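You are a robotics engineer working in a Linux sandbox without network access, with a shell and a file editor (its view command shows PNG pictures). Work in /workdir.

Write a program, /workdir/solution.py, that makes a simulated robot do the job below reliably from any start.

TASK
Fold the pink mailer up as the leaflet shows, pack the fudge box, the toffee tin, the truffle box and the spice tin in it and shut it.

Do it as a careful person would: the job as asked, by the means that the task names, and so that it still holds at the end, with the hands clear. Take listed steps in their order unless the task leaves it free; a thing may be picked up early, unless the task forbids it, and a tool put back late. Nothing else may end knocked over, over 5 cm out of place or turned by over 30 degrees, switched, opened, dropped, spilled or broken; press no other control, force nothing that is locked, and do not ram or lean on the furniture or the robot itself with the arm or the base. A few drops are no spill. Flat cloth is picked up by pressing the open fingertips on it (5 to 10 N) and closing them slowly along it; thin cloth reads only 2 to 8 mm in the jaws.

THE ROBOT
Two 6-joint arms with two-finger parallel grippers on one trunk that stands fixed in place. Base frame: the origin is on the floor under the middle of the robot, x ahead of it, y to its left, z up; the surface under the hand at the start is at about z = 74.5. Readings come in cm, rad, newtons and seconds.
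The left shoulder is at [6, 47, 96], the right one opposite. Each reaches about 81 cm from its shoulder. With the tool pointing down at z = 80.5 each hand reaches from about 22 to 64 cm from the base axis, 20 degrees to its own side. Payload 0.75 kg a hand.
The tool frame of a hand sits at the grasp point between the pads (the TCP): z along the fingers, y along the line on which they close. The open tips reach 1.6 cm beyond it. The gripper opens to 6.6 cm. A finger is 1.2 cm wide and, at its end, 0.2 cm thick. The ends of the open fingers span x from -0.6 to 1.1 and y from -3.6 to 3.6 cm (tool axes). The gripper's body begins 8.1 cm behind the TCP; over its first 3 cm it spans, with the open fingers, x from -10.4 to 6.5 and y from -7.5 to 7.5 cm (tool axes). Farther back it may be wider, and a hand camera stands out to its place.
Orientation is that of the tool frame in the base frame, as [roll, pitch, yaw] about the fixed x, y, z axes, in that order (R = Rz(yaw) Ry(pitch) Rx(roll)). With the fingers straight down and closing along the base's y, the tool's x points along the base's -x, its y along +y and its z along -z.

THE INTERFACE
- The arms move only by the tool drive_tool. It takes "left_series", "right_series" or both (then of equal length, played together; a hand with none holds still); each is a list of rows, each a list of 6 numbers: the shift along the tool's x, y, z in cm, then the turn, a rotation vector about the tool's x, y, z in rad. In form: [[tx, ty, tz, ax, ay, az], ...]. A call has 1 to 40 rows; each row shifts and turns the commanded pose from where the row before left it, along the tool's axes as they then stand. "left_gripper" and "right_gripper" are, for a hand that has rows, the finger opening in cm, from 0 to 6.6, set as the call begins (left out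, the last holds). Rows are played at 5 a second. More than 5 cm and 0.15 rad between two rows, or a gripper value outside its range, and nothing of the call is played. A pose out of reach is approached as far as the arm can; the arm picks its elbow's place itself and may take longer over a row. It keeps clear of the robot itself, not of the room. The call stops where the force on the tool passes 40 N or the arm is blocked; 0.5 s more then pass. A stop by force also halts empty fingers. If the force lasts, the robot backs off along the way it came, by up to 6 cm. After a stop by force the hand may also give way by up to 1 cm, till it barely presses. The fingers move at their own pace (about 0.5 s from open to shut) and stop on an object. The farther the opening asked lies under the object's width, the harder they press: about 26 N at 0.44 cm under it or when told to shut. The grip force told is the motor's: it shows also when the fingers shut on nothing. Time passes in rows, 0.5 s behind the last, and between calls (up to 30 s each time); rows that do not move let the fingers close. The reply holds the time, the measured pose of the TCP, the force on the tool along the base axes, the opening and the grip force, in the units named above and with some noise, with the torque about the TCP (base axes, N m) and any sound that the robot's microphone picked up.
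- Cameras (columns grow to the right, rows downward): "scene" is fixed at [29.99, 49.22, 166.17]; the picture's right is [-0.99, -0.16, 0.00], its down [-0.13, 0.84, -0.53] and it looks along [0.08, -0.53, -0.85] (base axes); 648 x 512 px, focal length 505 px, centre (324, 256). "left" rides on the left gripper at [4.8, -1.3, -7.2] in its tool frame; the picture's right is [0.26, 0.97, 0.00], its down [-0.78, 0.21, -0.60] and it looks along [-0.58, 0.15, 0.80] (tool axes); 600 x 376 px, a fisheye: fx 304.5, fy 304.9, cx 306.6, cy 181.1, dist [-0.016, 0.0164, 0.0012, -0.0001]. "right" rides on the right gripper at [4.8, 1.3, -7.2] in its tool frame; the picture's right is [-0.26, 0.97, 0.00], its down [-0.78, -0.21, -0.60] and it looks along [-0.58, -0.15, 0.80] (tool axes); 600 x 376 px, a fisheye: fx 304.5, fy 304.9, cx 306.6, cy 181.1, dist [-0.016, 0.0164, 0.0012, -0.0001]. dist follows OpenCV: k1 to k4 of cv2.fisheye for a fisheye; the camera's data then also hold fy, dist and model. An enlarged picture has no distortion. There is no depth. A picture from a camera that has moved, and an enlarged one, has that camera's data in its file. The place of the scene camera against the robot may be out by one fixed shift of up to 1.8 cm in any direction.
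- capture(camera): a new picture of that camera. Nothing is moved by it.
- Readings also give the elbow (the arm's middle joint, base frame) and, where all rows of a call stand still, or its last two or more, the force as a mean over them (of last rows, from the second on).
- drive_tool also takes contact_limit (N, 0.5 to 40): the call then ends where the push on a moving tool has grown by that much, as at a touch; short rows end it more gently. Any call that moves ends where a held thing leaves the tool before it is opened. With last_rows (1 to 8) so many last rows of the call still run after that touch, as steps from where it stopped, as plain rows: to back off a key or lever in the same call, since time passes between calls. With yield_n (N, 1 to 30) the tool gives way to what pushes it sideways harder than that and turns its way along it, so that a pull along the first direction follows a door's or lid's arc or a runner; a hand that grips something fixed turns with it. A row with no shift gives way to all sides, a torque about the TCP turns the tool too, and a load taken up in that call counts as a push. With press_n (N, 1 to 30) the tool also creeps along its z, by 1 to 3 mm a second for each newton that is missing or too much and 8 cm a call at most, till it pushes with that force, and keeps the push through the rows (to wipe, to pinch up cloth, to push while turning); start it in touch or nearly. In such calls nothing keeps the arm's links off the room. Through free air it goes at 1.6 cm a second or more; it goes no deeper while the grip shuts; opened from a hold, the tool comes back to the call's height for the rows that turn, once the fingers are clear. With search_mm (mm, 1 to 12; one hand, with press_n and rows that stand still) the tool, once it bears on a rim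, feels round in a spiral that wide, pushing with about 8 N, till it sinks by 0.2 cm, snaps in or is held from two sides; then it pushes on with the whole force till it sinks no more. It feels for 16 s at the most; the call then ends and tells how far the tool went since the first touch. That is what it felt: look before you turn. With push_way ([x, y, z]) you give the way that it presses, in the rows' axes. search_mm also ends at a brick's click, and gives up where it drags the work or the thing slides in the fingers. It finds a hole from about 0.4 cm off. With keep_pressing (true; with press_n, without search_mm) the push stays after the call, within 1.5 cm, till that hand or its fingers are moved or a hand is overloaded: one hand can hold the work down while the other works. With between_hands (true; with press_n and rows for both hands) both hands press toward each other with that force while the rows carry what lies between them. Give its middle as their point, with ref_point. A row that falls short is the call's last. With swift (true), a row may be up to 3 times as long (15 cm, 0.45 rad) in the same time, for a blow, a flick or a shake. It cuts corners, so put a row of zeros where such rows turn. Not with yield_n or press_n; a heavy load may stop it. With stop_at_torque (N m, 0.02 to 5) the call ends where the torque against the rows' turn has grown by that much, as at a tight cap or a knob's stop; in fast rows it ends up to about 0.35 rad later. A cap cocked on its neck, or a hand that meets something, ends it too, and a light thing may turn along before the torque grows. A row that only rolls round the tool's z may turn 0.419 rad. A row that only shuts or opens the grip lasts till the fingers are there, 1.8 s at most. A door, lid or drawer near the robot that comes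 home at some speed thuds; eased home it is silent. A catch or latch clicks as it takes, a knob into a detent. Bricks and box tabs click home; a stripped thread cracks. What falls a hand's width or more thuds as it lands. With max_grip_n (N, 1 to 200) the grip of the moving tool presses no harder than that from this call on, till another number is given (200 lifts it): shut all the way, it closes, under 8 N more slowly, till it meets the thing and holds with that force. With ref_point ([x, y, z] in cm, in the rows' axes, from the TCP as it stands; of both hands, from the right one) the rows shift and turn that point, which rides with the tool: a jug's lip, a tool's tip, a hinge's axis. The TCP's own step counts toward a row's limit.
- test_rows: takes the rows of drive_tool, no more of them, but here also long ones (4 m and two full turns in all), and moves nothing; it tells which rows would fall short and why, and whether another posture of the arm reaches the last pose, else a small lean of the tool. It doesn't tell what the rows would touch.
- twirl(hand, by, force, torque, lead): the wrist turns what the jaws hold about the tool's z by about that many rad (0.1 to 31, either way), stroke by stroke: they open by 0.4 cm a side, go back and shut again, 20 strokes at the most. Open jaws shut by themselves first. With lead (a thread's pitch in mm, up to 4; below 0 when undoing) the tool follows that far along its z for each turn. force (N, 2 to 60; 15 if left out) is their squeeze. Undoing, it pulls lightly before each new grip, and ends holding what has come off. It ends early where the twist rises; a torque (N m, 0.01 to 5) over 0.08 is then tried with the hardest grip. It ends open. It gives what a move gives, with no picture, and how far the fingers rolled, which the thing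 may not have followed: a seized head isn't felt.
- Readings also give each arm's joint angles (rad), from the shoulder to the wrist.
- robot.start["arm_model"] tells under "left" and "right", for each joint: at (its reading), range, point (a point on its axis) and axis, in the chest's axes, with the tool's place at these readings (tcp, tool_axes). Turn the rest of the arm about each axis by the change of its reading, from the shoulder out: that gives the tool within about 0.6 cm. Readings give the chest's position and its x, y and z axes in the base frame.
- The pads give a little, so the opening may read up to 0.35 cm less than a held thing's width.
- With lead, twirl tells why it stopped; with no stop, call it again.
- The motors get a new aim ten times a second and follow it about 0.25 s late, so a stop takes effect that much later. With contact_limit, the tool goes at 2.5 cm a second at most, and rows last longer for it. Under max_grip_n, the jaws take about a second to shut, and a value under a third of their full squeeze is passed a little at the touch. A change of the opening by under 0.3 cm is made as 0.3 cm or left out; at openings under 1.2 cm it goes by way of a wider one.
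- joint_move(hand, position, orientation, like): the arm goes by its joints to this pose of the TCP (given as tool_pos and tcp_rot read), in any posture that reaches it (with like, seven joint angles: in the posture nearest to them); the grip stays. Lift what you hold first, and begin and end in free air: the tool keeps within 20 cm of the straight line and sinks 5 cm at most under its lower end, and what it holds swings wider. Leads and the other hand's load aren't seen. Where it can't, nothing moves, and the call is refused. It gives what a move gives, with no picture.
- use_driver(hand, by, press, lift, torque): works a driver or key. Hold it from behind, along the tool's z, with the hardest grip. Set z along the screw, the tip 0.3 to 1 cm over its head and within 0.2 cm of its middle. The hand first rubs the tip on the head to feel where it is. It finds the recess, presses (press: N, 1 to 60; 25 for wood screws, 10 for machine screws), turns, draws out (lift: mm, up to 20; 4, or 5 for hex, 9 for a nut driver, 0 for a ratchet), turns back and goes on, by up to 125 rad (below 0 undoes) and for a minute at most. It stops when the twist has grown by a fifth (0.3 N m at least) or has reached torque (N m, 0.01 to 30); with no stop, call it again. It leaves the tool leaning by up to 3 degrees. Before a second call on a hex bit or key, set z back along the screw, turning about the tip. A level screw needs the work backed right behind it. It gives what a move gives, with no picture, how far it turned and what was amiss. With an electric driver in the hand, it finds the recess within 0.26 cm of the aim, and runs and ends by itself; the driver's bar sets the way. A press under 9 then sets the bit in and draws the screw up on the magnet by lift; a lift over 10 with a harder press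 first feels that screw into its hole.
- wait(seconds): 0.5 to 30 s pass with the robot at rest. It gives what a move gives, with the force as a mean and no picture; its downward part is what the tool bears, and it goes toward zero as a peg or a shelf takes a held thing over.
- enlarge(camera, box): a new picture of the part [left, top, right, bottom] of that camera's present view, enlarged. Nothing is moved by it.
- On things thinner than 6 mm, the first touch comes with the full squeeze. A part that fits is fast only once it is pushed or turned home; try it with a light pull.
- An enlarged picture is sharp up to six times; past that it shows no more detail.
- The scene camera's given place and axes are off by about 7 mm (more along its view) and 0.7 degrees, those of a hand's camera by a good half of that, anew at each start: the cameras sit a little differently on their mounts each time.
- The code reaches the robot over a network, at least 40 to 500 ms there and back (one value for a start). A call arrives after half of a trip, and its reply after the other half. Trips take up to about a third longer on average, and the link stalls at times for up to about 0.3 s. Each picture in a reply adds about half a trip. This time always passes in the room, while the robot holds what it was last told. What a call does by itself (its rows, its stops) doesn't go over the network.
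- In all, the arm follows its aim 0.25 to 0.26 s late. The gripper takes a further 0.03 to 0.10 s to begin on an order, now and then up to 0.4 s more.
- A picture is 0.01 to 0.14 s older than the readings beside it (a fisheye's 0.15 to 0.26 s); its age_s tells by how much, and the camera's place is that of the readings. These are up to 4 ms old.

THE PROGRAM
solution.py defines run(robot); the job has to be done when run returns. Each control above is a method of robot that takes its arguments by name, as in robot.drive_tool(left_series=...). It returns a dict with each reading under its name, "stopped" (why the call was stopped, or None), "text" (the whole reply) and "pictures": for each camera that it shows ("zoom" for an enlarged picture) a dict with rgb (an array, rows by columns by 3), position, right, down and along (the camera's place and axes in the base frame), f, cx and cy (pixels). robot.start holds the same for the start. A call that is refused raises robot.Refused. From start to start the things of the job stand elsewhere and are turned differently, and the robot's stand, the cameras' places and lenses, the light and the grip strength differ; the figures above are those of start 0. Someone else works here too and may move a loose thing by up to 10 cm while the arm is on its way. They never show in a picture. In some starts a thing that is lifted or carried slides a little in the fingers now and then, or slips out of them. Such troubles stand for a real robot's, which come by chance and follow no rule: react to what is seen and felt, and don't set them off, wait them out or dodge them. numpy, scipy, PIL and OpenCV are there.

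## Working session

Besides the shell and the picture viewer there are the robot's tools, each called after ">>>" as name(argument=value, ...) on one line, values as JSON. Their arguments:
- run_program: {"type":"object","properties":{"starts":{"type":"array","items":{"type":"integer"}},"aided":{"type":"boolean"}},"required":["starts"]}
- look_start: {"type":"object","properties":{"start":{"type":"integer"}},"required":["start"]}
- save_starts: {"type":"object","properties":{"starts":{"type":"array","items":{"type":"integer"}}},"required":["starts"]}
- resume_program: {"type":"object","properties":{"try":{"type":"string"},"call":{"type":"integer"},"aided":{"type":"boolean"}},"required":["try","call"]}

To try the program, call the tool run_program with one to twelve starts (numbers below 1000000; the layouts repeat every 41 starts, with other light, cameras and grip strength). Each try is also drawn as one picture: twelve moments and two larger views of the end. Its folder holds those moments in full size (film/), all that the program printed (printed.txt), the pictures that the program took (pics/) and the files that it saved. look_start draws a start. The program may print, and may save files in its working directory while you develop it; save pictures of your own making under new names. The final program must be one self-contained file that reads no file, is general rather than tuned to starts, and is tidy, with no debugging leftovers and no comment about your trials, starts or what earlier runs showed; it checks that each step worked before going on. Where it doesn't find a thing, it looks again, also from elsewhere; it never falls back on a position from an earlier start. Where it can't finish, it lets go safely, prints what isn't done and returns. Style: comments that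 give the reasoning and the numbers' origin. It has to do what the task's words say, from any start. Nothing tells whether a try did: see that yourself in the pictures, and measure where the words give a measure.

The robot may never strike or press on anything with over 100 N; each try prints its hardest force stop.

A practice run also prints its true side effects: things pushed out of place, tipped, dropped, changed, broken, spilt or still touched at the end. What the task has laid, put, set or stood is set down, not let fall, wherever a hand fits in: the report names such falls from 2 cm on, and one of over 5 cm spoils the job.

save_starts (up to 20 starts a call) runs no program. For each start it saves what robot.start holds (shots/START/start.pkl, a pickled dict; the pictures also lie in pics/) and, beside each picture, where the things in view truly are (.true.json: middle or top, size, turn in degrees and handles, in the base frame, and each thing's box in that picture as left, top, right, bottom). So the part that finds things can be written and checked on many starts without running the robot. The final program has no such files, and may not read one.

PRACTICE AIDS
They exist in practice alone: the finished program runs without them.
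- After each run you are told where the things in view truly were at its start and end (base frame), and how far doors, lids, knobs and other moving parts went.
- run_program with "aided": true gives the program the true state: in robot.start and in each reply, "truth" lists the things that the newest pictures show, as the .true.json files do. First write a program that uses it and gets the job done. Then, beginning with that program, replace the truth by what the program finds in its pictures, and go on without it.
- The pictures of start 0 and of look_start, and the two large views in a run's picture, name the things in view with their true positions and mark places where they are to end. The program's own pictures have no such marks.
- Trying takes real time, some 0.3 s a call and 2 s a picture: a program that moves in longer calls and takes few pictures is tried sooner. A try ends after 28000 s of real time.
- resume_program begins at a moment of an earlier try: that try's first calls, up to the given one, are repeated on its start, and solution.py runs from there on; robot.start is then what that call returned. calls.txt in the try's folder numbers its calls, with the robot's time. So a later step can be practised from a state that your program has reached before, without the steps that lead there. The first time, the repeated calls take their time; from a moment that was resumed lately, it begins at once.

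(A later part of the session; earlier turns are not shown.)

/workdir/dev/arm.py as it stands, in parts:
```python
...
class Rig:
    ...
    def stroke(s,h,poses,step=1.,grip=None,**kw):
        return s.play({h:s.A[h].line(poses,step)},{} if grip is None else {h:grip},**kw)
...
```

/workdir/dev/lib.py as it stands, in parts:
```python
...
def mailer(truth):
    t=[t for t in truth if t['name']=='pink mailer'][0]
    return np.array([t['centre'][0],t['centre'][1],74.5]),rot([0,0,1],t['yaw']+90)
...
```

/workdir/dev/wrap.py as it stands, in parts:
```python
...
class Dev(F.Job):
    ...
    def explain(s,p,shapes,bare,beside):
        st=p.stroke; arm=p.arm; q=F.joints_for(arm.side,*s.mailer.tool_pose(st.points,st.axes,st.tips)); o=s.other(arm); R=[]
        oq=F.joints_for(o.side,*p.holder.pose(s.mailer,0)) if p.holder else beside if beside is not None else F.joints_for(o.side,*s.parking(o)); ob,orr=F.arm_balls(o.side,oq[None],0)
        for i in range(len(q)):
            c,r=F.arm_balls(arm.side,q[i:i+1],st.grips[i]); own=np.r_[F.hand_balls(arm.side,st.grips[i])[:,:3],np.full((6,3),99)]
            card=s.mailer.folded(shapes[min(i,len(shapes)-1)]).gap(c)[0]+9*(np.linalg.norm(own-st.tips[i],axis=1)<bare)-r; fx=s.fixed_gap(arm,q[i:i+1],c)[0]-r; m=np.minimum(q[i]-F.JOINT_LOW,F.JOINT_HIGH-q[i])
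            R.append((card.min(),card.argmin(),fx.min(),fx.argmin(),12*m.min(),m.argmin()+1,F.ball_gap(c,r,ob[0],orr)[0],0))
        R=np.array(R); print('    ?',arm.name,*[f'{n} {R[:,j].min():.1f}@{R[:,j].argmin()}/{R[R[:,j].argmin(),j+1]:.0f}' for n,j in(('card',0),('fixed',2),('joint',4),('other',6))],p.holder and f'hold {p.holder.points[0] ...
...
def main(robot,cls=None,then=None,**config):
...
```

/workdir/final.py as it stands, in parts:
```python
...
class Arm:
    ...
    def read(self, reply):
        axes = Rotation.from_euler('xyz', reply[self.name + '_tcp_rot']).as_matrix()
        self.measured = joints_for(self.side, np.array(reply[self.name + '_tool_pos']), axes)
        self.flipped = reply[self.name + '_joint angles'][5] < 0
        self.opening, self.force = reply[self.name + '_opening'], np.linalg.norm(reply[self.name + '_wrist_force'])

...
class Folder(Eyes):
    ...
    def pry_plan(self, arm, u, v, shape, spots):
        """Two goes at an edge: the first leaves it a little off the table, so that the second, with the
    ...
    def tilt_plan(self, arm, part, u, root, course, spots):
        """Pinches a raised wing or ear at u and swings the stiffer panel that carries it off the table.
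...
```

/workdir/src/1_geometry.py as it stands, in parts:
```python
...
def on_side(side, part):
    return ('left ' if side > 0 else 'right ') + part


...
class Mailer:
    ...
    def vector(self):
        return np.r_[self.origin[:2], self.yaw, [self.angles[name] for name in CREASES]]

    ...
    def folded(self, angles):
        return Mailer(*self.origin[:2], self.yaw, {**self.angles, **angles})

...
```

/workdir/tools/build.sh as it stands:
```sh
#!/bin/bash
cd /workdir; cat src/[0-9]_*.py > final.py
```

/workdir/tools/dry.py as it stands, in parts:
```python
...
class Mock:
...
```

```bash
cd /workdir; sed -n 420,480p src/6_fold.py; cat src/4_motion.py
```

```text
    def seat(self, arm, side):
        """Presses the rolled wall's top down, so that the tabs sit fully in their slots."""
        spots = [Stroke([(-2.5, 8.5 * side, 6.4)], rot(Y, -tilt) @ DOWN @ rot(Z, roll), cost=0.01 * abs(tilt - 22))
                 for tilt in (12, 22, 32) for roll in (90, -90, 180)]
        descent = self.descent(self.plan(arm, spots, [{}], bare=3.5, beside=self.other(arm).q).stroke, 18)
        self.hopes = chain_of(side, (90, 91, 89))
        self.approach({arm: descent})
        self.follow({arm: descent}, 0.8, hold=2)
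        self.withdraw([arm], up=3)

    def lock_side(self, holder, side, midway=lambda: None):
        self.look(holder)
        self.roll_in(self.other(holder), side, midway)
        self.look(holder)
        if self.mailer.is_locked(side):
            self.seat(self.other(holder), side)

    def back_against_slab(self):
        position, axes = pose_of(1, self.left.goal)
        hold = Stroke([(position - self.mailer.origin) @ self.mailer.axes], self.mailer.axes.T @ axes, tips=0)
        self.carry(self.left, hold, np.array([AT_SLAB, self.mailer.origin[1], self.nearest_turn(180)]))
        self.mailer = self.mailer.folded({'back': 90})
        for _ in range(2):
            self.push([self.left], -10 * X - 4 * Z, hold=2)

    def lock_at_slab(self):
        """Front and back wall must both stand upright while the first side is rolled in, and only one hand
        is free to hold: so it pinches the front wall and backs the back wall against the slab, the last
        bit of the way only when the side wall has passed the edge of the lid's wing."""
        self.turn_to(35, 180, (4, 4, 20))
        near, clear = (np.array([x, 0, self.nearest_turn(180)]) for x in (AT_SLAB + 1.4, 33))
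        stroke = self.front_grasp(-5.5, lean(-1, 15, 90, -90))
        self.hopes = {'front': 90}
        self.grasp(self.left, stroke)
        try:
            self.carry(self.left, stroke, near)
            self.hopes = {'front': 90, 'back': 79}
            self.mailer = self.mailer.folded(self.hopes)
            self.lock_side(self.left, 1, self.back_against_slab)
        except Setback:
            self.let_go([self.right], self.right.opening + 2)
            raise
        finally:        # at the slab it overhangs the table's edge, so it is never let go there
            self.travel({self.right: self.parking(self.right)})
            self.carry(self.left, stroke, clear)
            self.mailer = self.mailer.folded({'front': 53, 'back': 47})     # unless the side wall holds them up
            self.hopes = {**chain_of(1, (90, 90, 90)), 'front': 85, 'back': 85}
        self.let_go([self.left], OPEN)

    def lock_second_side(self):
        """The finished wall keeps front and back upright now, and is a handle for the other hand."""
        self.turn_to(33, 180, (2.5, 4, 12))
        self.grasp(self.right, self.pinch((-1.5, 9, 3.4), from_front(25), 4))
        self.push([self.right], -6 * Z)
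        self.lock_side(self.right, -1)
        self.let_go([self.right], 4)

    def lock_sides(self):
        self.until(lambda: self.mailer.is_locked(1), self.lock_at_slab, 'the first side wall does not lock')
        self.until(lambda: self.mailer.is_locked(-1), self.lock_second_side, 'the second side wall does not lock')

# ------------------------------------------------------------------------------------ moving

# Friction and weight leave each joint off its aim (rad): by the first row after a move upward
# in its angle, by the second after a move downward. Measured in free air and refined on the way.
JOINT_LAG = np.array([[-3.5, -8, -13, -4.5, -2, -4], [3.5, 30, 4, 4.5, 8, 4]]) * 1e-3


class Arm:
    """An arm's readings, its calibration and its last orders, the joints kept as the motors count them."""

    def __init__(self, name, side, start):
        self.name, self.side, self.errors, self.lag = name, side, np.zeros(12), JOINT_LAG.copy()
        self.grip, self.load_radius, self.adrift = OPEN, 0.0, False
        self.read(start)
        self.commanded = self.wanted = self.measured
        camera, (position, axes) = start['pictures'][name], pose_of(side, self.measured)
        self.lens = {'size': camera['rgb'].shape[:2], **{key: camera[key] for key in ('f', 'fy', 'cx', 'cy', 'dist')}}
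        self.mount = axes.T @ (camera['position'] - position), axes.T @ np.c_[camera['right'], camera['down'], camera['along']]

    def read(self, reply):
        axes = Rotation.from_euler('xyz', reply[self.name + '_tcp_rot']).as_matrix()
        self.measured = joints_for(self.side, np.array(reply[self.name + '_tool_pos']), axes)
        self.flipped = reply[self.name + '_joint angles'][5] < 0
        self.opening, self.force = reply[self.name + '_opening'], np.linalg.norm(reply[self.name + '_wrist_force'])

    @property
    def q(self):
        return self.measured + self.errors[:6]

    @property
    def goal(self):
        return self.wanted + self.errors[:6]

    def pose(self):
        return pose_of(self.side, self.q)

    def balls(self, q, opening):
        centres, radii = arm_balls(self.side, q, opening)
        if self.load_radius:
            return np.concatenate([centres, pose_of(self.side, q)[0][:, None]], 1), np.r_[radii, self.load_radius]
        return centres, radii

    def line(self, poses, step):
        """Joint angles for straight moves from the present goal through these poses."""
        poses = [pose_of(self.side, self.goal), *poses]
        parts = [between(a, b, pieces(a, b, step, 0.11)) for a, b in zip(poses, poses[1:])]
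        return joints_for(self.side, *(np.concatenate(part) for part in zip(*parts)))

    def orders(self, path, count, raw):
        """Wanted and commanded joints for count rows: the command runs ahead by the expected lag."""
        wanted = np.r_[path, np.repeat(path[-1:], count - len(path), 0)] - self.errors[:6]
        steps = np.diff(np.r_[[self.wanted], wanted], axis=0)
        if joint_margin(path).min() < -0.1 or np.abs(steps).max() > 2:
            raise Setback(f'out of the {self.name} arm\'s reach')
        leads = [self.commanded - self.wanted]
        for step in steps:
            leads.append(np.clip(leads[-1] + 12 * step, -self.lag[1], -self.lag[0]))
        return wanted, wanted if raw else wanted + leads[1:]

    def learn_lag(self, path):
        """After a move through free air: the lag of each joint in the direction in which it last went."""
        run = np.zeros(6)
        for step in np.diff(path, axis=0):
            run = np.where(run * step >= 0, run + step, step)
        surprise = np.clip(self.measured - self.commanded - self.lag, -0.01, 0.01)
        self.lag = np.clip(self.lag + 0.5 * surprise * [run > 0.02, run < -0.02], JOINT_LAG - 0.02, JOINT_LAG + 0.02)
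        self.lag[1] = self.lag.max(0)
        self.wanted = self.measured


class Stroke:
    """Way points of a hand in the mailer's frame: the point that the tool point tips goes to, the
    tool's axes, the opening on the way there and the force with which it is to push."""

    def __init__(self, points, axes, tips=tip(), grips=0.0, loads=0.0, cost=0.0):
        self.points, self.cost, count = np.array(points, float), cost, len(points)
        self.axes, self.grips = np.broadcast_to(axes, (count, 3, 3)), np.broadcast_to(grips, count)
        self.tips, self.loads = np.broadcast_to(tips, (count, 3)), np.broadcast_to(loads, (count, 3))

    def __getitem__(self, part):
        return Stroke(self.points[part], self.axes[part], self.tips[part], self.grips[part], self.loads[part], self.cost)

    def pose(self, mailer, i):
        return mailer.tool_pose(self.points[i], self.axes[i], self.tips[i])


Plan = namedtuple('Plan', 'cost arm stroke holder')
HOLDER_LEANS = [(0, 90)] + list(itertools.product((13, 25, 33, 40), range(10, 200, 30)))


def pressers(side, spots):
    """The ways in which the other hand can hold the card down for the hand of this side; the spots (u, v)
    are given for the left hand, the best first."""
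    return [Stroke([(u, side * v, CARD)], lean(-side, tilt, bearing, roll), cost=0.06 * rank + 0.002 * tilt)
            for rank, (u, v) in enumerate(spots) for tilt, bearing in HOLDER_LEANS for roll in (0, -45, 45, -90, 90)]


def crowding(gap):
    """Cost of passing something with this gap."""
    return np.exp(-np.maximum(gap, -20) / 1.2)


def joint_line(side, corners):
    """Rows along straight lines in joint space, each as long as one row of the drive may be."""
    rows = []
    for start, end in zip(corners, corners[1:]):
        share = np.linspace(0, 1, 41)
        position, axes = pose_of(side, start + share[:, None] * (end - start))
        turns = np.linalg.norm(rotvec(np.swapaxes(axes[:-1], 1, 2) @ axes[1:]), axis=1)
        lengths = np.maximum(np.linalg.norm(np.diff(position, axis=0), axis=1) / 4.2, turns / 0.135)
        spent = np.r_[0, np.cumsum(np.maximum(lengths, np.abs(end - start).max() / 8))]
        rows.append(start + np.interp(np.linspace(0, spent[-1], int(spent[-1]) + 2)[1:], spent, share)[:, None] * (end - start))
    return np.concatenate(rows)


class Hands:
    """Moves both arms about the mailer and the things round it."""

    def __init__(self, robot):
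        self.robot, self.random = robot, np.random.default_rng(0)
        self.left, self.right = self.arms = [Arm(name, side, robot.start) for name, side in (('left', 1), ('right', -1))]
        self.mailer, self.room = Mailer(30, 0, 0), Room()
        self.attempt, self.caution = 0, 0.0       # of the present move; room added at the slab after falling short

    def other(self, arm):
        return self.right if arm is self.left else self.left

    def play(self, paths, grips=None, hold=1, raw=False, resumes=3, **options):
        """Drives the arms along their rows of joint angles and waits for hold rows more."""
        count = max(len(path) for path in paths.values()) + hold
        orders = {arm: arm.orders(np.asarray(path), count, raw) for arm, path in paths.items()}
        poses = {arm: list(zip(*pose_of(arm.side, np.r_[[arm.commanded], orders[arm][1]]))) for arm in paths}
        rows, sources = {arm: [] for arm in paths}, []
        for i in range(count):
            split = max(pieces(*poses[arm][i:i + 2], 4.9, 0.148) for arm in paths)
            sources += [i] * split
            for arm in paths:
                chain_of_poses = [poses[arm][i], *zip(*between(*poses[arm][i:i + 2], split))]
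                rows[arm] += [np.r_[a[1].T @ (b[0] - a[0]), rotvec(a[1].T @ b[1])].tolist()
                              for a, b in zip(chain_of_poses, chain_of_poses[1:])]
        for arm, grip in (grips or {}).items():
            arm.grip = options[arm.name + '_gripper'] = float(np.clip(grip, 0, OPEN))
        for first in range(0, len(sources), 40):
            reply = self.robot.drive_tool(**{arm.name + '_series': rows[arm][first:first + 40] for arm in paths}, **options)
            for arm in self.arms:
                arm.read(reply)
            if reply['stopped'] or 'out of reach' in reply['text']:
                for arm in self.arms:       # a stop takes the push off both arms
                    arm.commanded = arm.wanted = arm.measured
                    arm.adrift |= not reply['stopped']
                if not reply['stopped']:
                    self.caution += 0.8
                    raise Setback('an arm fell short')
                row = re.search(r'row (\d+)', reply['stopped'])
                # Springy card that slides off a finger is reported like a lost load.
                if 'left the tool' not in reply['stopped'] or any(arm.load_radius for arm in paths) or not resumes:
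                    raise Setback(reply['stopped'])
                done = sources[min(first + int(row.group(1)) - 1, len(sources) - 1) if row else first]
                rest = {arm: path[min(done, len(path) - 1):] for arm, path in paths.items()}
                return self.play(rest, None, hold, raw, resumes - 1, **options)
        for arm, (wanted, commanded) in orders.items():
            arm.wanted, arm.commanded = arm.measured if raw else wanted[-1], commanded[-1]

    def set_grip(self, arms, opening, hold=2, **options):
        self.play({arm: arm.goal[None] for arm in arms}, dict.fromkeys(arms, opening), hold, **options)

    def push(self, arms, force, hold=1):
        """The fingertips press with this force from where they are."""
        self.play({arm: loaded(arm.side, arm.q[None], force, tip()) for arm in arms}, hold=hold)

    def let_go(self, arms, opening, back=7.0):
        """Takes the push off, opens the fingers and draws them back along themselves."""
        self.play({arm: arm.q[None] for arm in arms}, dict.fromkeys(arms, opening))
        self.withdraw(arms, back=back)

    def withdraw(self, arms, back=0.0, up=0.0):
        paths = {}
        for arm in arms:
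            position, axes = arm.pose()
            path = arm.line([(position, axes), (position - back * axes[:, 2] + up * Z, axes)], 1.7)
            paths[arm] = path[:1 + int(np.cumprod(joint_margin(path[1:]) > -0.08).sum())]
        self.play(paths, hold=0)

    def anchor(self, arm):
        """Rows are steps from the robot's own aim, which shifts where it could not follow: sets it anew,
        with the wrist bent the usual way. The left arm counts its joints as the mirror image of the right."""
        position, axes = pose_of(arm.side, arm.commanded)
        like = np.insert(arm.commanded * (-arm.side, 1, 1, -arm.side, 1, -arm.side), 2, 0)
        try:
            arm.read(self.robot.joint_move(hand=arm.name, position=position.tolist(), like=like.tolist(),
                                           orientation=Rotation.from_matrix(axes).as_euler('xyz').tolist()))
        except self.robot.Refused:
            return
        arm.wanted, arm.adrift = arm.measured, False

    # Travel through free air.

    def fixed_gap(self, arm, q, centres, sink=0.0):
        """Distance of the balls' centres from the room and from the slab, which the robot shuns by
        another centimetre, going by its own readings."""
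        (position, axes), (read_position, read_axes) = pose_of(arm.side, q), pose_of(arm.side, q - arm.errors[:6])
        as_read = read_position[:, None] + (centres - position[:, None]) @ axes @ np.swapaxes(read_axes, 1, 2)
        slab = np.hypot(np.maximum(as_read[..., 0] - SLAB_FACE - 1.2, 0), np.maximum(as_read[..., 2] - SLAB_TOP - 0.1 - sink, 0))
        return np.minimum(slab - self.caution, self.room.gap(centres))

    def gaps(self, arm, q, opening, other_q):
        """Room left round the arm at each row, with the other arm at other_q."""
        centres, radii = arm.balls(q, opening)
        gap = np.minimum(np.minimum(self.mailer.gap(centres), centres[..., 2] - TABLE), self.fixed_gap(arm, q, centres))
        others, other_radii = self.other(arm).balls(other_q[None], OPEN)
        return np.minimum((gap - radii).min(1), ball_gap(centres, radii, others[0], other_radii) - 1)

    def route(self, arm, goal, opening, other_q):
        """Rows to the goal that keep 2.5 cm of room, or near their ends as much as there is; or None."""
        ends = np.array([arm.q, goal])
        end_gaps, (positions, axes) = self.gaps(arm, ends, opening, other_q) - 0.3, pose_of(arm.side, ends)

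        def is_clear(rows):
            rows = np.r_[rows, (rows + np.r_[ends[:1], rows[:-1]]) / 2]
            away = np.linalg.norm(pose_of(arm.side, rows)[0][:, None] - positions, axis=2)
            return (self.gaps(arm, rows, opening, other_q) >= np.minimum(2.5, (end_gaps + 0.15 * away).min(1))).all()

        detours = [joint_line(arm.side, ends)]
        if is_clear(detours[0]):
            return detours[0]
        for i in range(240):        # by way of points drawn back from the ends, ever farther afield
            back, up = self.random.uniform(0, (8, 8 + i / 12), (2, 2)).T[..., None]
            aside = self.random.normal(size=(2, 3)) * (i / 50, i / 50, 0)
            stops = joints_for(arm.side, positions - back * axes[..., 2] + up * Z + aside, axes)
            stops = (stops[:1], stops[1:], stops)[i % 3]
            if joint_margin(stops).min() > 0:
                detours.append(joint_line(arm.side, [ends[0], *stops, goal]))
        return next((rows for rows in sorted(detours[1:], key=len) if is_clear(rows)), None)

    def stay_apart(self, paths):
        count = max(len(path) for path in paths.values())
        left, right = (arm.balls(paths[arm][np.minimum(np.arange(count), len(paths[arm]) - 1)], OPEN) for arm in self.arms)
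        gaps = [ball_gap(left[0][i:i + 1], left[1], right[0][i], right[1])[0] for i in range(count)]
        return min(gaps) > min(4, gaps[0] - 0.3, gaps[-1] - 0.3)

    def travel(self, poses, grips=None, may_park=True):
        """Takes the hands to these poses, together where their ways do not meet."""
        goals, grips = {arm: joints_for(arm.side, *pose) for arm, pose in poses.items()}, grips or {}
        if min(joint_margin(goal) for goal in goals.values()) < -0.05:
            raise Setback('a pose is out of reach')
        for order in itertools.permutations(goals):
            places, paths = {arm: arm.q for arm in self.arms}, {}
            for arm in order:
                others, other_radii = self.other(arm).balls(places[self.other(arm)][None], 0)
                if ball_gap(*arm.balls(goals[arm][None], 0), others[0], other_radii)[0] > (-1 if arm is order[-1] else 2):
                    paths[arm] = self.route(arm, goals[arm], max(arm.grip, grips.get(arm, 0)), places[self.other(arm)])
                if paths.get(arm) is None:
                    break
                places[arm] = goals[arm]
            else:
                for part in [paths] if len(paths) == 2 and self.stay_apart(paths) else [{arm: paths[arm]} for arm in order]:
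                    starts = {arm: arm.q for arm in part}
                    self.play(part, {arm: grips[arm] for arm in part if arm in grips})
                    for arm in part:
                        arm.learn_lag(np.r_[[starts[arm]], part[arm]])
                return
        if len(goals) < 2 or not may_park:
            raise Setback('no free way')
        self.travel({arm: self.parking(arm) for arm in goals}, may_park=False)
        self.travel(poses, grips, may_park=False)

    @staticmethod
    def parking(arm):
        return np.array([32, 31 * arm.side, 100.0]), DOWN

    # Strokes on the card.

    def rate(self, arm, strokes, shapes, bare, sink, mailer=None):
        """Cost of each stroke by the room that it leaves, with the balls that it sweeps.

        shapes gives the creases' angles at each way point; the hand may touch the card within bare of
        its tool point; it may come sink nearer to the slab's top, as a pressing hand stands higher than told.
        """
        mailer = mailer or self.mailer
        points, axes, tips = (np.array([getattr(stroke, part) for stroke in strokes]) for part in ('points', 'axes', 'tips'))
        q = joints_for(arm.side, *mailer.tool_pose(points, axes, tips))
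        margin = np.where(np.abs(np.diff(q, axis=1)).max((1, 2), initial=0) < 1.5, joint_margin(q).min(1), -1)
        card, fixed, swept = [], [], []
        for i, grip in enumerate(strokes[0].grips):
            centres, radii = arm_balls(arm.side, q[:, i], grip)
            own = np.r_[hand_balls(arm.side, grip)[:, :3], np.full((6, 3), 99)]
            touching = 9.0 * (np.linalg.norm(own - tips[:, i, None], axis=2) < bare)
            for shape in shapes if len(points[0]) == 1 else shapes[i:i + 1]:
                card.append(mailer.folded(shape).gap(centres) + touching - radii)
            table = centres[..., 2] - TABLE + 9.0 * (np.abs(own[:, 2]) < 6)
            fixed.append(np.minimum(table, self.fixed_gap(arm, q[:, i], centres, sink)) - radii)
            swept.append(centres)
        room = np.c_[np.min(card, (0, 2)) + 0.8, np.min(fixed, (0, 2)) + 0.3, 12 * margin]
        cost = crowding(room).sum(1) + 20 * (margin < 0) + [stroke.cost for stroke in strokes]
        return cost, np.concatenate(swept, 1), np.tile(radii, len(swept))

    def plan(self, arm, strokes, shapes, holders=(), bare=4.0, sink=0.0, beside=None):
        """The stroke that leaves most room, with that one of the other hand's holders (strokes of one way
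        point) that suits it best; without holders, beside is that arm's posture if it is near."""
        costs, swept, radii = self.rate(arm, strokes, shapes, bare, sink)
        other = self.other(arm)
        if holders:
            holder_costs, holder_balls, holder_radii = self.rate(other, holders, shapes, 2.2, 2.0)
        else:
            beside = joints_for(other.side, *self.parking(other)) if beside is None else beside
            holders, holder_costs, (holder_balls, holder_radii) = [None], np.zeros(1), arm_balls(other.side, beside[None], 0)
        kept, plans = np.argsort(holder_costs)[:200], []
        for i in np.argsort(costs)[:8]:
            totals = costs[i] + holder_costs[kept] + crowding(ball_gap(holder_balls[kept], holder_radii, swept[i], radii) - 0.7)
            plans.append(Plan(totals.min(), arm, strokes[i], holders[kept[totals.argmin()]]))
        return min(plans, key=lambda plan: plan.cost)

    def approach(self, strokes, park=False):
        """Travels to the strokes' first way points; with park, a hand that has none gets out of the way."""
        poses = {arm: stroke.pose(self.mailer, 0) for arm, stroke in strokes.items()}
        parked = {arm: self.parking(arm) for arm in self.arms if park}
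        self.travel({**parked, **poses}, {arm: stroke.grips[0] for arm, stroke in strokes.items()})

    def follow(self, strokes, step=1.2, hold=1, **options):
        """Goes on from the strokes' first way points to their last, in one call for each opening."""
        paths, count = {arm: [] for arm in strokes}, len(next(iter(strokes.values())).points)
        for i in range(1, count):
            ends = {arm: (stroke.pose(self.mailer, i - 1), stroke.pose(self.mailer, i)) for arm, stroke in strokes.items()}
            rows = max(pieces(*pair, step, 0.11) for pair in ends.values())
            for arm, stroke in strokes.items():
                loads = np.linspace(stroke.loads[i - 1], stroke.loads[i], rows + 1)[1:] @ self.mailer.axes.T
                paths[arm] += list(loaded(arm.side, joints_for(arm.side, *between(*ends[arm], rows)), loads, stroke.tips[i]))
            if i == count - 1 or any(stroke.grips[i + 1] != stroke.grips[i] for stroke in strokes.values()):
                self.play({arm: np.array(path) for arm, path in paths.items()},
                          {arm: stroke.grips[i] for arm, stroke in strokes.items()}, hold, **options)
                paths = {arm: [] for arm in strokes}

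    @staticmethod
    def descent(spot, force):
        """The stroke that sets the shut fingertips on a spot from above and presses."""
        return Stroke(spot.points + np.outer((2.5, 0, 0, 0), Z), spot.axes, loads=np.outer((0, 0, 0.5, 1), -force * Z))

    def begin(self, plan):
        """Brings the working hand to its start and has the other press the card to the table.

        Up to 18 N hold against the few newtons that a crease takes; the reading, which has the
        joints' friction in it, has to stay clear of the force stop at 40 N.
        """
        if plan.cost > 20:
            raise Setback('no room for the move')
        if plan.holder is None:
            return self.approach({plan.arm: plan.stroke}, park=True)
        holder, descent = self.other(plan.arm), self.descent(plan.holder, 10)
        self.approach({holder: descent, plan.arm: plan.stroke})
        self.follow({holder: descent}, 0.8)
        self.push([holder], -np.clip(10 + 0.7 * (28 - holder.force), 8, 18) * Z, hold=0)
```

```bash
cd /workdir; cat dev/wrap.py; cat tools/dry.py
```

```text
"""development wrapper: logging, truth, resume, dry runs"""
import sys,os,re,pickle,time,traceback,importlib.util,shutil,numpy as np,cv2
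sys.path.insert(0,'/workdir')
import final as F
from final import X,Y,Z,Mailer
np.set_printoptions(precision=1,suppress=True,linewidth=200)
LONG={'outer wall':'outer','wall top':'top','inner wall':'inner','lid wing':'wing','front wall':'front','back wall':'back','tuck flap':'flap'}
def cname(n):
    n=n[12:]
    if n in LONG or n=='lid': return LONG.get(n,n)
    s,_,r=n.partition(' '); return s+' '+LONG.get(r,r)
AB={n:(n[0].upper()+{'outer':'O','top':'T','inner':'I','back ear':'B','front ear':'F','wing':'W'}[n.split(' ',1)[1]] if ' ' in n else n) for n in F.CREASES}
def true_mailer(truth,base,since=-1):
    ang=dict(base.angles); pose=base.vector()[:3]; seen=set(); old=set(); tilt=0
    for t in truth:
        if t['name']=='pink mailer': pose=[*t['centre'][:2],base.yaw+(t['yaw']+90-base.yaw+180)%360-180]; seen.add('pose'); tilt=t.get('tilt',0)
        elif 'now' in t and cname(t['name']) in ang: ang[cname(t['name'])]=t['now']; (seen if t.get('n',0)>=since else old).add(cname(t['name']))
    m=Mailer(*pose,ang); m.seen=seen; m.old=old; m.tilt=tilt; return m
def fmt(m,ref=None,by=2.5):
    s=f"[{m.origin[0]:.1f},{m.origin[1]:.1f},{m.yaw:.0f}{' TILT%d'%m.tilt if getattr(m,'tilt',0) else ''}] "
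    return s+' '.join(f"{AB[n]}={a:.0f}{'' if n in getattr(m,'seen',[n]) else '~' if n in getattr(m,'old',[]) else '?'}" for n,a in m.angles.items() if (abs(a)>2 if ref is None else abs(a-ref.angles[n])>by))
class Proxy:
    def __init__(s,robot):
        s.r=robot; s.start=robot.start; s.Refused=getattr(robot,'Refused',None); s.n=0; s.known={}; s.last={'clock':robot.start['clock']}; s.note(robot.start)
    def note(s,r):
        for t in r.get('truth') or []: s.known[t['name']]=dict(t,n=s.n)
    @property
    def truth(s): return list(s.known.values())
    def __getattr__(s,name):
        def call(**k):
            r=getattr(s.r,name)(**k); s.n+=1; s.last={'clock':r.get('clock',s.last['clock'])}; s.note(r)
            if name not in('capture','enlarge'):
                s.F={h:np.array(r[h+'_wrist_force']) for h in('left','right') if h+'_wrist_force' in r}
                for h,sd in(('left',1),('right',-1)):
                    if h+'_joint angles' in r and r[h+'_joint angles'][5]<0: print('   FLIPPED',s.n,h)
                extra=[l for l in r['text'].split('\n') if l and not re.match(r'(stops so far|clock|left_|right_|chest|left joints|right joints)',l)]
                if extra: print('   NOTE',s.n,*[x[:70 if 'out of reach' not in x else 0]+(x[:10]+x[60:220] if 'out of reach' in x else '') for x in extra if 'force on the tool passed' not in x])
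            return r
        return call
class Dev(F.Job):
    ZOOM=True; NOPEEK={'turn_to','withdraw','recover'}; PEEK=(); SPLIT=(); MAXTRY={}; FORCES=False; CAM=None; TRUTH=False; DRY=False; STOP=None; LOOKS=999; VERBOSE=False; ITEMS_TRUE=True
    def save(s):
        if not s.DRY: pickle.dump((s.robot.n,{k:v for k,v in s.__dict__.items() if k not in('robot','whys')},s.robot.last,s.robot.known),open(f"/workdir/dev/st/{s.robot.last['clock']}_{os.getpid()}.pkl",'wb'))
    def log(s,kind,**k):
        if not s.DRY: pickle.dump(k,open(f'{kind}{s.robot.n:03d}.pkl','wb'))
    def view(s,arm):
        if s.DRY: return F.Camera(arm,arm.measured)
        v=super().view(arm); v.args=dict(arm=pickle.dumps(arm),other=pickle.dumps(s.other(arm)),pic={'rgb':cv2.imencode('.png',v.rgb)[1]}); s.recent=getattr(s,'recent',[])[-13:]+[v.args]; return v
    def calibrate(s):
        if s.DRY: s.mailer=s.robot.r.mailer; s.room.note_leaflet(s.mailer); return
        super().calibrate(); s.log('cal',views=s.recent,truth=s.robot.start.get('truth')); s.recent=[]
        print('calibrated',s.robot.n,s.robot.last['clock'],s.mailer.vector()[:3],fmt(true_mailer(s.robot.start.get('truth') or [],s.mailer)))
        for a in s.arms: print('  ',np.degrees(a.errors[:6]),a.errors[6:9],'lag',(a.lag*1e3).astype(int).tolist())
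    def anchor(s,arm):
        if s.DRY: return
        b=(arm.measured-arm.commanded)*1e3; super().anchor(arm); print('   anchor',arm.name,b.astype(int),((arm.measured-arm.commanded)*1e3).astype(int))
    def true_items(s,items):
        T=s.robot.known
        for i in items:
            t=T[i.name]; i.top=np.array(t['centre'])+Z*i.size[2]/2; i.yaw=t['yaw']
    def scan(s,items):
        if s.DRY: return s.true_items(items)
        s.recent=[]
        try: super().scan(items)
        finally: s.log('survey',views=s.recent,truth=s.robot.truth)
        if s.robot.truth: print('scan',len(s.recent),*[i.top[:2]-s.robot.known[i.name]['centre'][:2] for i in items if i.name in s.robot.known])
    def find_item(s,item):
        if s.DRY: return s.true_items([item])
        s.recent=[]; b=item.top.copy()
        try: super().find_item(item)
        finally: s.log('item',views=s.recent,truth=s.robot.truth,name=item.name)
        print(f' found {item.name} {len(s.recent)}',item.top-b,item.name in s.robot.known and item.top[:2]-s.robot.known[item.name]['centre'][:2],end=' ')
    def pick(s,arm,item):
        if s.DRY: s.attempt=1; s.view=lambda arm:None; O=F.Overview; F.Overview=lambda *a:type('o',(),{'find':lambda *a:(0,0,0)})()
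        s.recent=[]; b=item.top.copy()
        try: super().pick(arm,item)
        finally:
            if s.DRY: F.Overview=O; del s.view
            else: s.log('hover',views=s.recent,truth=s.robot.truth,name=item.name); print('hover',item.top[:2]-b[:2],arm.opening,end=' ')
    def zoom(s,P,rad):
        c=s.scene; q=(P-c['position'])@np.c_[c['right'],c['down'],c['along']]; x,y=np.array([c['cx'],c['cy']])+c['f']*q[:2]/q[2]; w=rad*c['f']/q[2]
        s.robot.enlarge(camera='scene',box=[int(v) for v in(max(0,x-1.26*w),max(0,y-w),min(648,x+1.26*w),min(512,y+w))])
    def interpret(s,views,errors):
        if s.DRY:
            s.mailer=s.mailer.folded(s.hopes); return F.Sighting(s.mailer,1,np.zeros(3))
        t0=time.process_time(); S=super().interpret(views,errors); m=S.mailer; s.dt=time.process_time()-t0
        T=true_mailer(s.robot.truth,m,s.free_since)
        s.log('look',views=[v.args for v in views],before=s.mailer,hopes=s.hopes,errors=errors,truth=T,raw=s.robot.truth,items=pickle.dumps(s.room))
        tail=f"| {S.found:.2f}"+''.join(f' ±{AB[n]}{d:.0f}' for n,d in zip(F.CREASES,S.doubts[3:]) if d>3.5 and not n.endswith(('top','inner')))
        if not s.robot.truth: print(f" {s.robot.n} t{s.robot.last['clock']:.0f}",fmt(m,s.mailer),tail); return S
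        for n in T.old:
            if n in s.hopes or abs(m.angles[n]-T.angles[n])<9 or abs(m.angles[n]-s.mailer.angles[n])<6: T.angles[n]=m.angles[n]
        bad=' '.join(f"{AB[n]}={a:.0f}/{T.angles[n]:.0f}" for n,a in m.angles.items() if abs(a-T.angles[n])>(9 if n.endswith(('top','inner')) else 5)); d=m.vector()[:3]-T.vector()[:3]
        print(f" {s.robot.n} t{s.robot.last['clock']:.0f}",fmt(T,s.mailer,5),tail,d if (np.abs(d)>(.45,.45,2)).any() else '',bad and 'VIS '+bad)
        if not s.TRUTH or not(bad or (np.abs(d)>(.7,.7,3)).any()): return S
        return F.Sighting(F.refine(views,T,errors,np.r_[.3,.3,1,[.5 if n in T.seen else 5 for n in F.CREASES]],(5,3,3)).mailer,1,np.zeros(3))
    def look(s,holder=None):
        s.free_since=s.robot.n; super().look(holder); s.recent=[]
        if holder is None:
            s.save(); Dev.LOOKS-=1
            if Dev.LOOKS<=0: raise SystemExit
    def plan(s,*a,**k):
        p=super().plan(*a,**k); s.costs=getattr(s,'costs',[])+[f'{p.arm.name[0]}{p.cost:.1f}']
        s.whys=getattr(s,'whys',[])[-6:]+[(p.stroke,(p,a[2],k.get('bare',4),k.get('beside')))]
        return p
    def approach(s,strokes,park=False):
        for st,why in getattr(s,'whys',[]):
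            if s.VERBOSE and why[0].cost>s.VERBOSE and any(st is x for x in strokes.values()): s.explain(*why)
        super().approach(strokes,park)
    def begin(s,plan):
        if plan.cost>20:
            for st,why in s.whys:
                if why[0].cost>15: s.explain(*why)
        super().begin(plan)
    def explain(s,p,shapes,bare,beside):
        st=p.stroke; arm=p.arm; q=F.joints_for(arm.side,*s.mailer.tool_pose(st.points,st.axes,st.tips)); o=s.other(arm); R=[]
        oq=F.joints_for(o.side,*p.holder.pose(s.mailer,0)) if p.holder else beside if beside is not None else F.joints_for(o.side,*s.parking(o)); ob,orr=F.arm_balls(o.side,oq[None],0)
        for i in range(len(q)):
            c,r=F.arm_balls(arm.side,q[i:i+1],st.grips[i]); own=np.r_[F.hand_balls(arm.side,st.grips[i])[:,:3],np.full((6,3),99)]
            card=s.mailer.folded(shapes[min(i,len(shapes)-1)]).gap(c)[0]+9*(np.linalg.norm(own-st.tips[i],axis=1)<bare)-r; fx=s.fixed_gap(arm,q[i:i+1],c)[0]-r; m=np.minimum(q[i]-F.JOINT_LOW,F.JOINT_HIGH-q[i])
            R.append((card.min(),card.argmin(),fx.min(),fx.argmin(),12*m.min(),m.argmin()+1,F.ball_gap(c,r,ob[0],orr)[0],0))
        R=np.array(R); print('    ?',arm.name,*[f'{n} {R[:,j].min():.1f}@{R[:,j].argmin()}/{R[R[:,j].argmin(),j+1]:.0f}' for n,j in(('card',0),('fixed',2),('joint',4),('other',6))],p.holder and f'hold {p.holder.points[0]} {s.rate(o,[p.holder],shapes,2.2,2)[0]}')
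    def until(s,done,move,failure,tries=5):
        def logged():
            s.costs=[]
            if s.attempt>=s.MAXTRY.get(s.stage,99): print('ABORT'); raise SystemExit
            s.ops=[]
            try: move()
            except F.Setback:
                if s.DRY: print('   at',[f.name for f in traceback.extract_tb(sys.exc_info()[2])][1:]); 
                raise
            finally: print(s.ops[0] if s.ops else move.__name__,s.attempt,*s.costs,end=': ')
        super().until(done,logged,failure,tries)
    def play(s,paths,*a,**k):
        r=super().play(paths,*a,**k); stack=[f.name for f in traceback.extract_stack()]
        if not s.DRY and 'travel' not in stack and stack.count('play')==1 and any(n in stack for n in s.PEEK) and not(s.NOPEEK&set(stack)): s.peek(stack[-2],paths)
        return r
    def follow(s,strokes,*a,**k):
        stack=[f.name for f in traceback.extract_stack()]
        if s.DRY or not any(n in stack for n in s.SPLIT) or 'begin' in stack or 'lift_edge' in stack: return super().follow(strokes,*a,**k)
        n=len(next(iter(strokes.values())).points)
        for i in range(1,n): super().follow({arm:st[i-1:i+1] for arm,st in strokes.items()},*a,**k)
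    def peek(s,tag,arms,rad=14):
        c=s.scene; P=s.mailer.to_base((0,0,4)); q=(P-c['position'])@np.c_[c['right'],c['down'],c['along']]; x,y=np.array([c['cx'],c['cy']])+c['f']*q[:2]/q[2]; w=rad*c['f']/q[2]
        if not s.CAM: pass
        elif s.CAM=='scene': s.robot.enlarge(camera='scene',box=[int(v) for v in(max(0,x-1.26*w),max(0,y-w),min(648,x+1.26*w),min(512,y+w))])
        else:
            a=list(arms)[-1]; s.robot.enlarge(camera=a.name,box=[110,70,500,314]) if s.CAM=='hand' else s.robot.capture(camera=a.name)
        T=true_mailer([t for t in s.robot.truth if t['n']>=s.robot.n-1],s.mailer)
        print('    ',s.robot.n,tag,*[f"{a.name[0]}{s.mailer.axes.T@(a.pose()[0]+a.pose()[1]@F.tip()-s.mailer.origin)}g{a.opening:.1f}" for a in arms],fmt(T,s.mailer),*[f'{a.name[0]}F{s.robot.F[a.name].round()} lag{((a.measured-a.commanded)*1e3).astype(int)}' for a in arms if s.FORCES])
def named(n):
    def op(s,*a,**k):
        s.ops=getattr(s,'ops',[])+[n]; return getattr(F.Job,n)(s,*a,**k)
    setattr(Dev,n,op)
for n in 'pry tilt drag bend_front_plan fold_ear curl_side swing_side turn lock_at_slab lock_second_side pack_item fold_wings fold_flap lead_wings_in tuck_flap press_lid'.split(): named(n)
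def fix(job):
    for a in getattr(job,'arms',job):
        a.__dict__.setdefault('adrift',False)
        if not hasattr(a,'lens'):
            c=pickle.load(open('/workdir/shots/5/start.pkl','rb'))['pictures'][a.name]; a.lens={'size':(376,600),**{k:c[k] for k in('f','fy','cx','cy','dist')}}
def main(robot,cls=None,then=None,**config):
    cls=cls or Dev
    for k,v in config.items(): setattr(Dev,k,v)
    p=Proxy(robot)
    if robot.start['clock']>0:
        D='/workdir/dev/st/'; C=[pickle.load(open(D+f,'rb')) for f in os.listdir(D) if abs(robot.start['clock']-float(f.split('_')[0]))<3]
        dist=lambda c:sum(np.abs(c[1][h].measured-F.joints_for(sd,np.array(robot.start[h+'_tool_pos']),F.Rotation.from_euler('xyz',robot.start[h+'_tcp_rot']).as_matrix())).sum() for h,sd in(('left',1),('right',-1)))+.01*abs(c[2]['clock']-robot.start['clock'])
        c=min(C,key=dist); job=cls.__new__(cls); job.__dict__.update(c[1]); job.robot=p; p.n=c[0]; job.room.__dict__.setdefault('in_hand',None); job.__dict__.setdefault('caution',0.); [i.__dict__.setdefault('tint',j.tint) for i,j in zip(job.room.items,F.items_to_pack())]; fix(job); p.known={**(c[3] if len(c)>3 else {}),**{k:dict(v,n=p.n) for k,v in p.known.items()}}; print('resumed',c[0],round(dist(c),3),job.stage,fmt(job.mailer))
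    else: job=cls(p); job.stage='calibrate'; job.scene={k:v for k,v in robot.start['pictures']['scene'].items() if k!='rgb'}
    if not Dev.DRY: shutil.copy('/workdir/final.py','final_used.txt')
    S=F.Job.STAGES
    try:
        if then: return then(job)
        for stage in S[S.index(job.stage):]:
            job.stage=stage
            if stage!='calibrate': job.save()
            if stage==Dev.STOP: break
            getattr(job,stage)()
        print('END',p.n,p.last['clock'])
    except SystemExit: pass
    except (F.GiveUp,F.Setback) as e: print('GAVE UP',e); job.recover()
    return job
import sys,json,glob,pickle,time; from wrap import *
class Mock:
    Refused=ZeroDivisionError
    def __init__(s,k):
        s.start=pickle.load(open(f'/workdir/shots/{k}/start.pkl','rb')); T={}
        for f in glob.glob(f'/workdir/shots/{k}/pics/*.true.json'):
            d=json.load(open(f)); d=d if isinstance(d,list) else d.get('things',d)
            for t in d: T[t['name']]=t
        s.start['truth']=list(T.values()); s.mailer=true_mailer(s.start['truth'],Mailer(0,0,0)); s.clock=0
        s.pose={h:(np.array(s.start[h+'_tool_pos']),F.Rotation.from_euler('xyz',s.start[h+'_tcp_rot']).as_matrix()) for h in('left','right')}; s.g=dict(left=6.6,right=6.6); s.job=None
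    def reply(s):
        r=dict(clock=round(s.clock,1),stopped=None,text='')
        for h,(p,R) in s.pose.items(): r[h+'_wrist_force']=[0,0,0]; r[h+'_joint angles']=np.insert(F.joints_for(1 if h=='left' else -1,p,R)*([-1,1,1,-1,1,-1] if h=='left' else 1),2,0); r[h+'_tool_pos']=p; r[h+'_tcp_rot']=F.Rotation.from_matrix(R).as_euler('xyz'); r[h+'_opening']=max(s.g[h],s.width[h])
        return r
    width=dict(left=.25,right=.25)
    def drive_tool(s,**k):
        for h in s.pose:
            for row in k.get(h+'_series',[]):
                assert np.linalg.norm(row[:3])<5 and np.linalg.norm(row[3:])<.15
                p,R=s.pose[h]; s.pose[h]=(p+R@row[:3],R@F.matrix_of(row[3:])); n=len(k[h+'_series'])
            s.g[h]=k.get(h+'_gripper',s.g[h])
        s.clock+=n*.2+.8; return s.reply()
    def joint_move(s,**k): return s.reply()
class D(Dev):
    def check_load(s,arm,item): pass
for k in sys.argv[1:]:
    t=time.time(); print('==',k); main(Mock(int(k)),D,DRY=True,VERBOSE=2.5,STOP=os.environ.get("STOP")); print(f' cpu {time.time()-t:.0f}')
```

```bash
cd /workdir; cp -r src /tmp/src_ctx17; cat > /tmp/t1.py <<'EOF'
import sys,os; sys.argv=sys.argv[:1]
exec(open('/workdir/tools/dry.py').read())
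import io,contextlib
def ev(k):
    out=[]
    with contextlib.redirect_stdout(io.StringIO()):
        job=main(Mock(k),D,DRY=True,VERBOSE=0,STOP='raise_back_wall')
    job.attempt=0
    line=f'{k} {job.mailer.vector()[:3]}'
    base=job.mailer
    for arm in job.arms:
        job.mailer=base
        ear=F.on_side(arm.side,'back ear')
        pp=job.pry_plan(arm,8.4,14.23,{ear:40},[(8.5,0),(8.5,-3),(8.5,-7),(3,-3),(14,-3)])
        job.mailer=base.folded({ear:22})
        line+=f' | {arm.name[0]} pry {pp.cost:.1f}'
        for top in (112,128):
            course=[({'back':b},s) for b,s in ((20,1),(40,.8),(62,.4),(85,0),(100,-.2),(top,-.3),(90,-.2),(62,0))]
            p=job.tilt_plan(arm,'back ear',9.0,9.0,course,[(3, -3), (-3.5, -7), (3, -12), (2, -17.5)])
            line+=f' t{top} {p.cost:.1f}({p.stroke.cost:.2f})'
            if p.cost>4 and top==128:
                b=io.StringIO()
                with contextlib.redirect_stdout(b): job.explain(*job.whys[-1][1])
                out.append(b.getvalue())
    return line+'\n'+''.join(out)
from multiprocessing import Pool
with Pool(8) as P:
    for l in P.map(ev,range(20)): print(l,end='')
EOF
nproc; grep -n "STAGES" -A4 src/7_close.py | head -20; tools/build.sh; time tools/py /tmp/t1.py
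```

```text
2
213:    STAGES = ('calibrate', 'survey', 'raise_back_wall', 'settle', 'raise_front_wall', 'fold_ears', 'raise_sides',
214-              'lock_sides', 'pack', 'shut')
215-
216-
217-def run(robot):
--
219:    for i, stage in enumerate(Job.STAGES):
220-        try:
221-            getattr(job, stage)()
222-        except (GiveUp, Setback, robot.Refused) as reason:
223-            job.recover()
224:            print(f'Stopped: {reason}. Not done:', ', '.join(Job.STAGES[i:]).replace('_', ' '))
225-            return
0 [33.8 -8.  -1. ] | l pry 0.4 t112 1.3(0.44) t128 4.9(1.03) | r pry 0.4 t112 1.6(0.60) t128 7.7(1.23)
    ? left card -2.2@9/44 fixed 6.8@9/24 joint 3.5@3/2 other 16.8@9/0 hold [  2.  -17.5   0.3] [0.4]
    ? right card -2.9@9/44 fixed 3.9@1/31 joint 3.8@2/2 other 13.4@9/0 hold [ 2.  17.5  0.3] [0.4]
1 [ 23.6  -9.5 -18. ] | l pry 0.5 t112 2.4(0.44) t128 8.8(1.05) | r pry 0.4 t112 5.8(1.03) t128 10.5(1.23)
    ? left card -2.7@9/44 fixed -0.4@9/24 joint 1.5@3/2 other 14.6@9/0 hold [  2.  -17.5   0.3] [1.5]
    ? right card -2.9@9/44 fixed -1.6@9/30 joint 4.8@7/5 other 13.4@9/0 hold [ 2.  17.5  0.3] [0.4]
2 [28.4 -8.3  2. ] | l pry 0.3 t112 1.4(0.52) t128 5.2(1.03) | r pry 0.3 t112 2.1(0.70) t128 7.9(1.23)
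    ? left card -2.2@9/44 fixed 0.8@9/24 joint 4.8@5/5 other 16.8@9/0 hold [  2.  -17.5   0.3] [0.4]
    ? right card -2.9@9/44 fixed 1.1@9/30 joint 4.9@2/2 other 12.8@9/0 hold [ 2.  17.5  0.3] [0.4]
3 [ 35.2   2.4 -15. ] | l pry 0.3 t112 1.4(0.44) t128 26.6(0.26) | r pry 0.3 t112 1.9(0.60) t128 6.4(0.97)
    ? left card -1.3@7/42 fixed 2.7@11/46 joint -0.9@9/6 other 22.7@3/0 hold [  2.  -17.5   0.3] [0.4]
    ? right card -2.7@9/44 fixed 4.9@9/37 joint 5.6@3/2 other 14.9@9/0 hold [ 2.  17.5  0.3] [0.4]
4 [30.1 -4.8 10. ] | l pry 0.3 t112 2.0(0.60) t128 6.8(0.97) | r pry 0.3 t112 1.5(0.52) t128 7.8(1.23)
    ? left card -2.7@9/44 fixed 0.7@9/31 joint 5.7@3/2 other 14.2@9/0 hold [  2.  -17.5   0.3] [0.4]
    ? right card -2.9@9/44 fixed 3.9@9/39 joint 2.7@2/2 other 12.8@9/0 hold [ 2.  17.5  0.3] [0.4]
5 [33.4 -2.4 -3. ] | l pry 0.3 t112 1.3(0.44) t128 6.5(0.97) | r pry 0.3 t112 1.5(0.60) t128 6.4(0.97)
    ? left card -2.7@9/44 fixed 6.3@9/24 joint 3.2@3/2 other 14.2@9/0 hold [  2.  -17.5   0.3] [0.4]
    ? right card -2.7@9/44 fixed 4.5@1/31 joint 4.9@3/2 other 14.2@9/0 hold [ 2.  17.5  0.3] [0.4]
6 [34.4 -4.7 -8. ] | l pry 0.4 t112 1.3(0.44) t128 3.1(0.74) | r pry 0.4 t112 1.8(0.60) t128 6.4(0.97)
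    ? right card -2.7@9/44 fixed 2.5@1/24 joint 5.2@8/5 other 14.2@9/0 hold [ 2.  17.5  0.3] [0.4]
7 [ 27.9 -13.7   5. ] | l pry 0.3 t112 1.5(0.44) t128 5.8(1.03) | r pry 0.4 t112 2.4(0.70) t128 9.1(1.33)
    ? left card -2.2@9/44 fixed -0.3@9/24 joint 4.5@5/5 other 16.8@9/0 hold [  2.  -17.5   0.3] [0.4]
    ? right card -3.1@8/45 fixed 1.1@9/30 joint 3.7@2/2 other 11.5@9/0 hold [ 2.  17.5  0.3] [0.4]
8 [30.1 -9.  -1. ] | l pry 0.3 t112 1.3(0.44) t128 4.8(1.03) | r pry 0.4 t112 2.1(0.70) t128 7.7(1.23)
    ? left card -2.2@9/44 fixed 3.1@9/24 joint 4.4@11/2 other 16.8@9/0 hold [  2.  -17.5   0.3] [0.4]
    ? right card -2.9@9/44 fixed 2.3@9/30 joint 4.9@2/2 other 12.8@9/0 hold [ 2.  17.5  0.3] [0.4]
9 [ 34.6 -11.1 -12. ] | l pry 0.4 t112 2.1(0.34) t128 2.2(0.46) | r pry 0.5 t112 2.2(0.70) t128 7.7(1.23)
    ? right card -2.9@9/44 fixed 3.9@1/24 joint 5.4@2/2 other 11.1@9/0 hold [ 2.  17.5  0.3] [0.4]
10 [26.9 -6.7  1. ] | l pry 0.3 t112 1.5(0.52) t128 8.0(1.13) | r pry 0.3 t112 2.2(0.70) t128 8.8(1.23)
    ? left card -2.7@9/44 fixed -0.8@9/24 joint 4.8@3/2 other 14.6@9/0 hold [  2.  -17.5   0.3] [0.4]
    ? right card -2.9@9/44 fixed -0.6@9/30 joint 5.2@2/2 other 12.8@9/0 hold [ 2.  17.5  0.3] [0.4]
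11 [29.  -7.1  8. ] | l pry 0.3 t112 2.0(0.52) t128 4.9(0.94) | r pry 0.3 t112 1.6(0.60) t128 8.1(1.15)
    ? left card -2.1@8/39 fixed 0.4@9/24 joint 2.3@3/2 other 19.4@9/0 hold [  2.  -17.5   0.3] [0.4]
    ? right card -3.0@9/44 fixed 1.5@1/24 joint 3.7@2/2 other 12.5@9/0 hold [ 2.  17.5  0.3] [0.4]
12 [26.  0.  1.] | l pry 0.3 t112 2.0(0.62) t128 9.2(1.13) | r pry 0.3 t112 2.2(0.54) t128 8.8(1.13)
    ? left card -2.7@9/44 fixed -1.5@9/24 joint 5.2@8/5 other 14.6@9/0 hold [  2.  -17.5   0.3] [0.5]
    ? right card -2.7@9/44 fixed -1.3@9/30 joint 5.3@8/5 other 14.6@9/0 hold [ 2.  17.5  0.3] [0.4]
13 [29.4  2.1 -9. ] | l pry 0.3 t112 1.5(0.44) t128 7.9(1.23) | r pry 0.3 t112 2.7(0.62) t128 7.0(0.97)
    ? left card -2.9@9/44 fixed 3.2@9/38 joint 2.7@2/2 other 12.8@9/0 hold [  2.  -17.5   0.3] [0.5]
    ? right card -2.7@9/44 fixed 0.1@9/37 joint 5.8@8/5 other 14.2@9/0 hold [ 2.  17.5  0.3] [0.4]
14 [23.6  0.1 -4. ] | l pry 0.3 t112 2.1(0.62) t128 9.2(1.13) | r pry 0.3 t112 2.8(0.70) t128 9.2(1.13)
    ? left card -2.7@9/44 fixed -1.5@9/24 joint 5.1@8/5 other 15.9@9/0 hold [  2.  -17.5   0.3] [0.5]
    ? right card -2.7@9/44 fixed -1.5@9/30 joint 4.9@8/5 other 14.6@9/0 hold [ 2.  17.5  0.3] [0.5]
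15 [23.7 -2.7  3. ] | l pry 0.3 t112 2.4(0.70) t128 9.1(1.13) | r pry 0.3 t112 2.2(0.70) t128 10.7(1.23)
    ? left card -2.7@9/44 fixed -1.5@9/24 joint 5.5@8/5 other 14.6@9/0 hold [  2.  -17.5   0.3] [0.4]
    ? right card -2.9@9/44 fixed -1.6@9/30 joint 5.2@2/2 other 12.8@9/0 hold [ 2.  17.5  0.3] [0.6]
16 [31.5  1.5 -1. ] | l pry 0.3 t112 1.5(0.60) t128 6.4(0.97) | r pry 0.4 t112 1.7(0.52) t128 6.7(0.97)
    ? left card -2.7@9/44 fixed 2.6@1/30 joint 4.7@3/2 other 14.2@9/0 hold [  2.  -17.5   0.3] [0.4]
    ? right card -2.7@9/44 fixed 0.8@1/17 joint 4.6@3/2 other 14.2@9/0 hold [ 2.  17.5  0.3] [0.4]
17 [29.1  5.5  0. ] | l pry 0.3 t112 2.2(0.62) t128 8.0(1.23) | r pry 0.3 t112 1.5(0.52) t128 6.6(0.97)
    ? left card -2.9@9/44 fixed 0.9@1/30 joint 4.7@2/2 other 12.2@9/0 hold [  2.  -17.5   0.3] [0.5]
    ? right card -2.7@9/44 fixed 1.4@9/30 joint 4.4@3/2 other 14.2@9/0 hold [ 2.  17.5  0.3] [0.5]
18 [29.4 -7.3 14. ] | l pry 0.3 t112 3.6(0.72) t128 5.4(0.94) | r pry 0.3 t112 1.5(0.46) t128 9.6(1.33)
    ? left card -2.1@8/39 fixed -0.3@9/24 joint 3.3@3/2 other 18.8@9/0 hold [  2.  -17.5   0.3] [0.4]
    ? right card -3.1@8/45 fixed 3.2@1/38 joint 0.7@2/2 other 11.5@9/0 hold [ 2.  17.5  0.3] [0.5]
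19 [23.  6. -4.] | l pry 0.3 t112 2.7(0.70) t128 10.7(1.23) | r pry 0.3 t112 3.0(0.70) t128 9.1(1.13)
    ? left card -2.9@9/44 fixed -1.6@9/24 joint 5.6@2/2 other 14.2@9/0 hold [  2.  -17.5   0.3] [0.6]
    ? right card -2.7@9/44 fixed -1.5@9/30 joint 5.7@7/5 other 14.6@9/0 hold [ 2.  17.5  0.3] [0.4]
real	0m34.319s
user	0m59.527s
sys	0m7.187s
```

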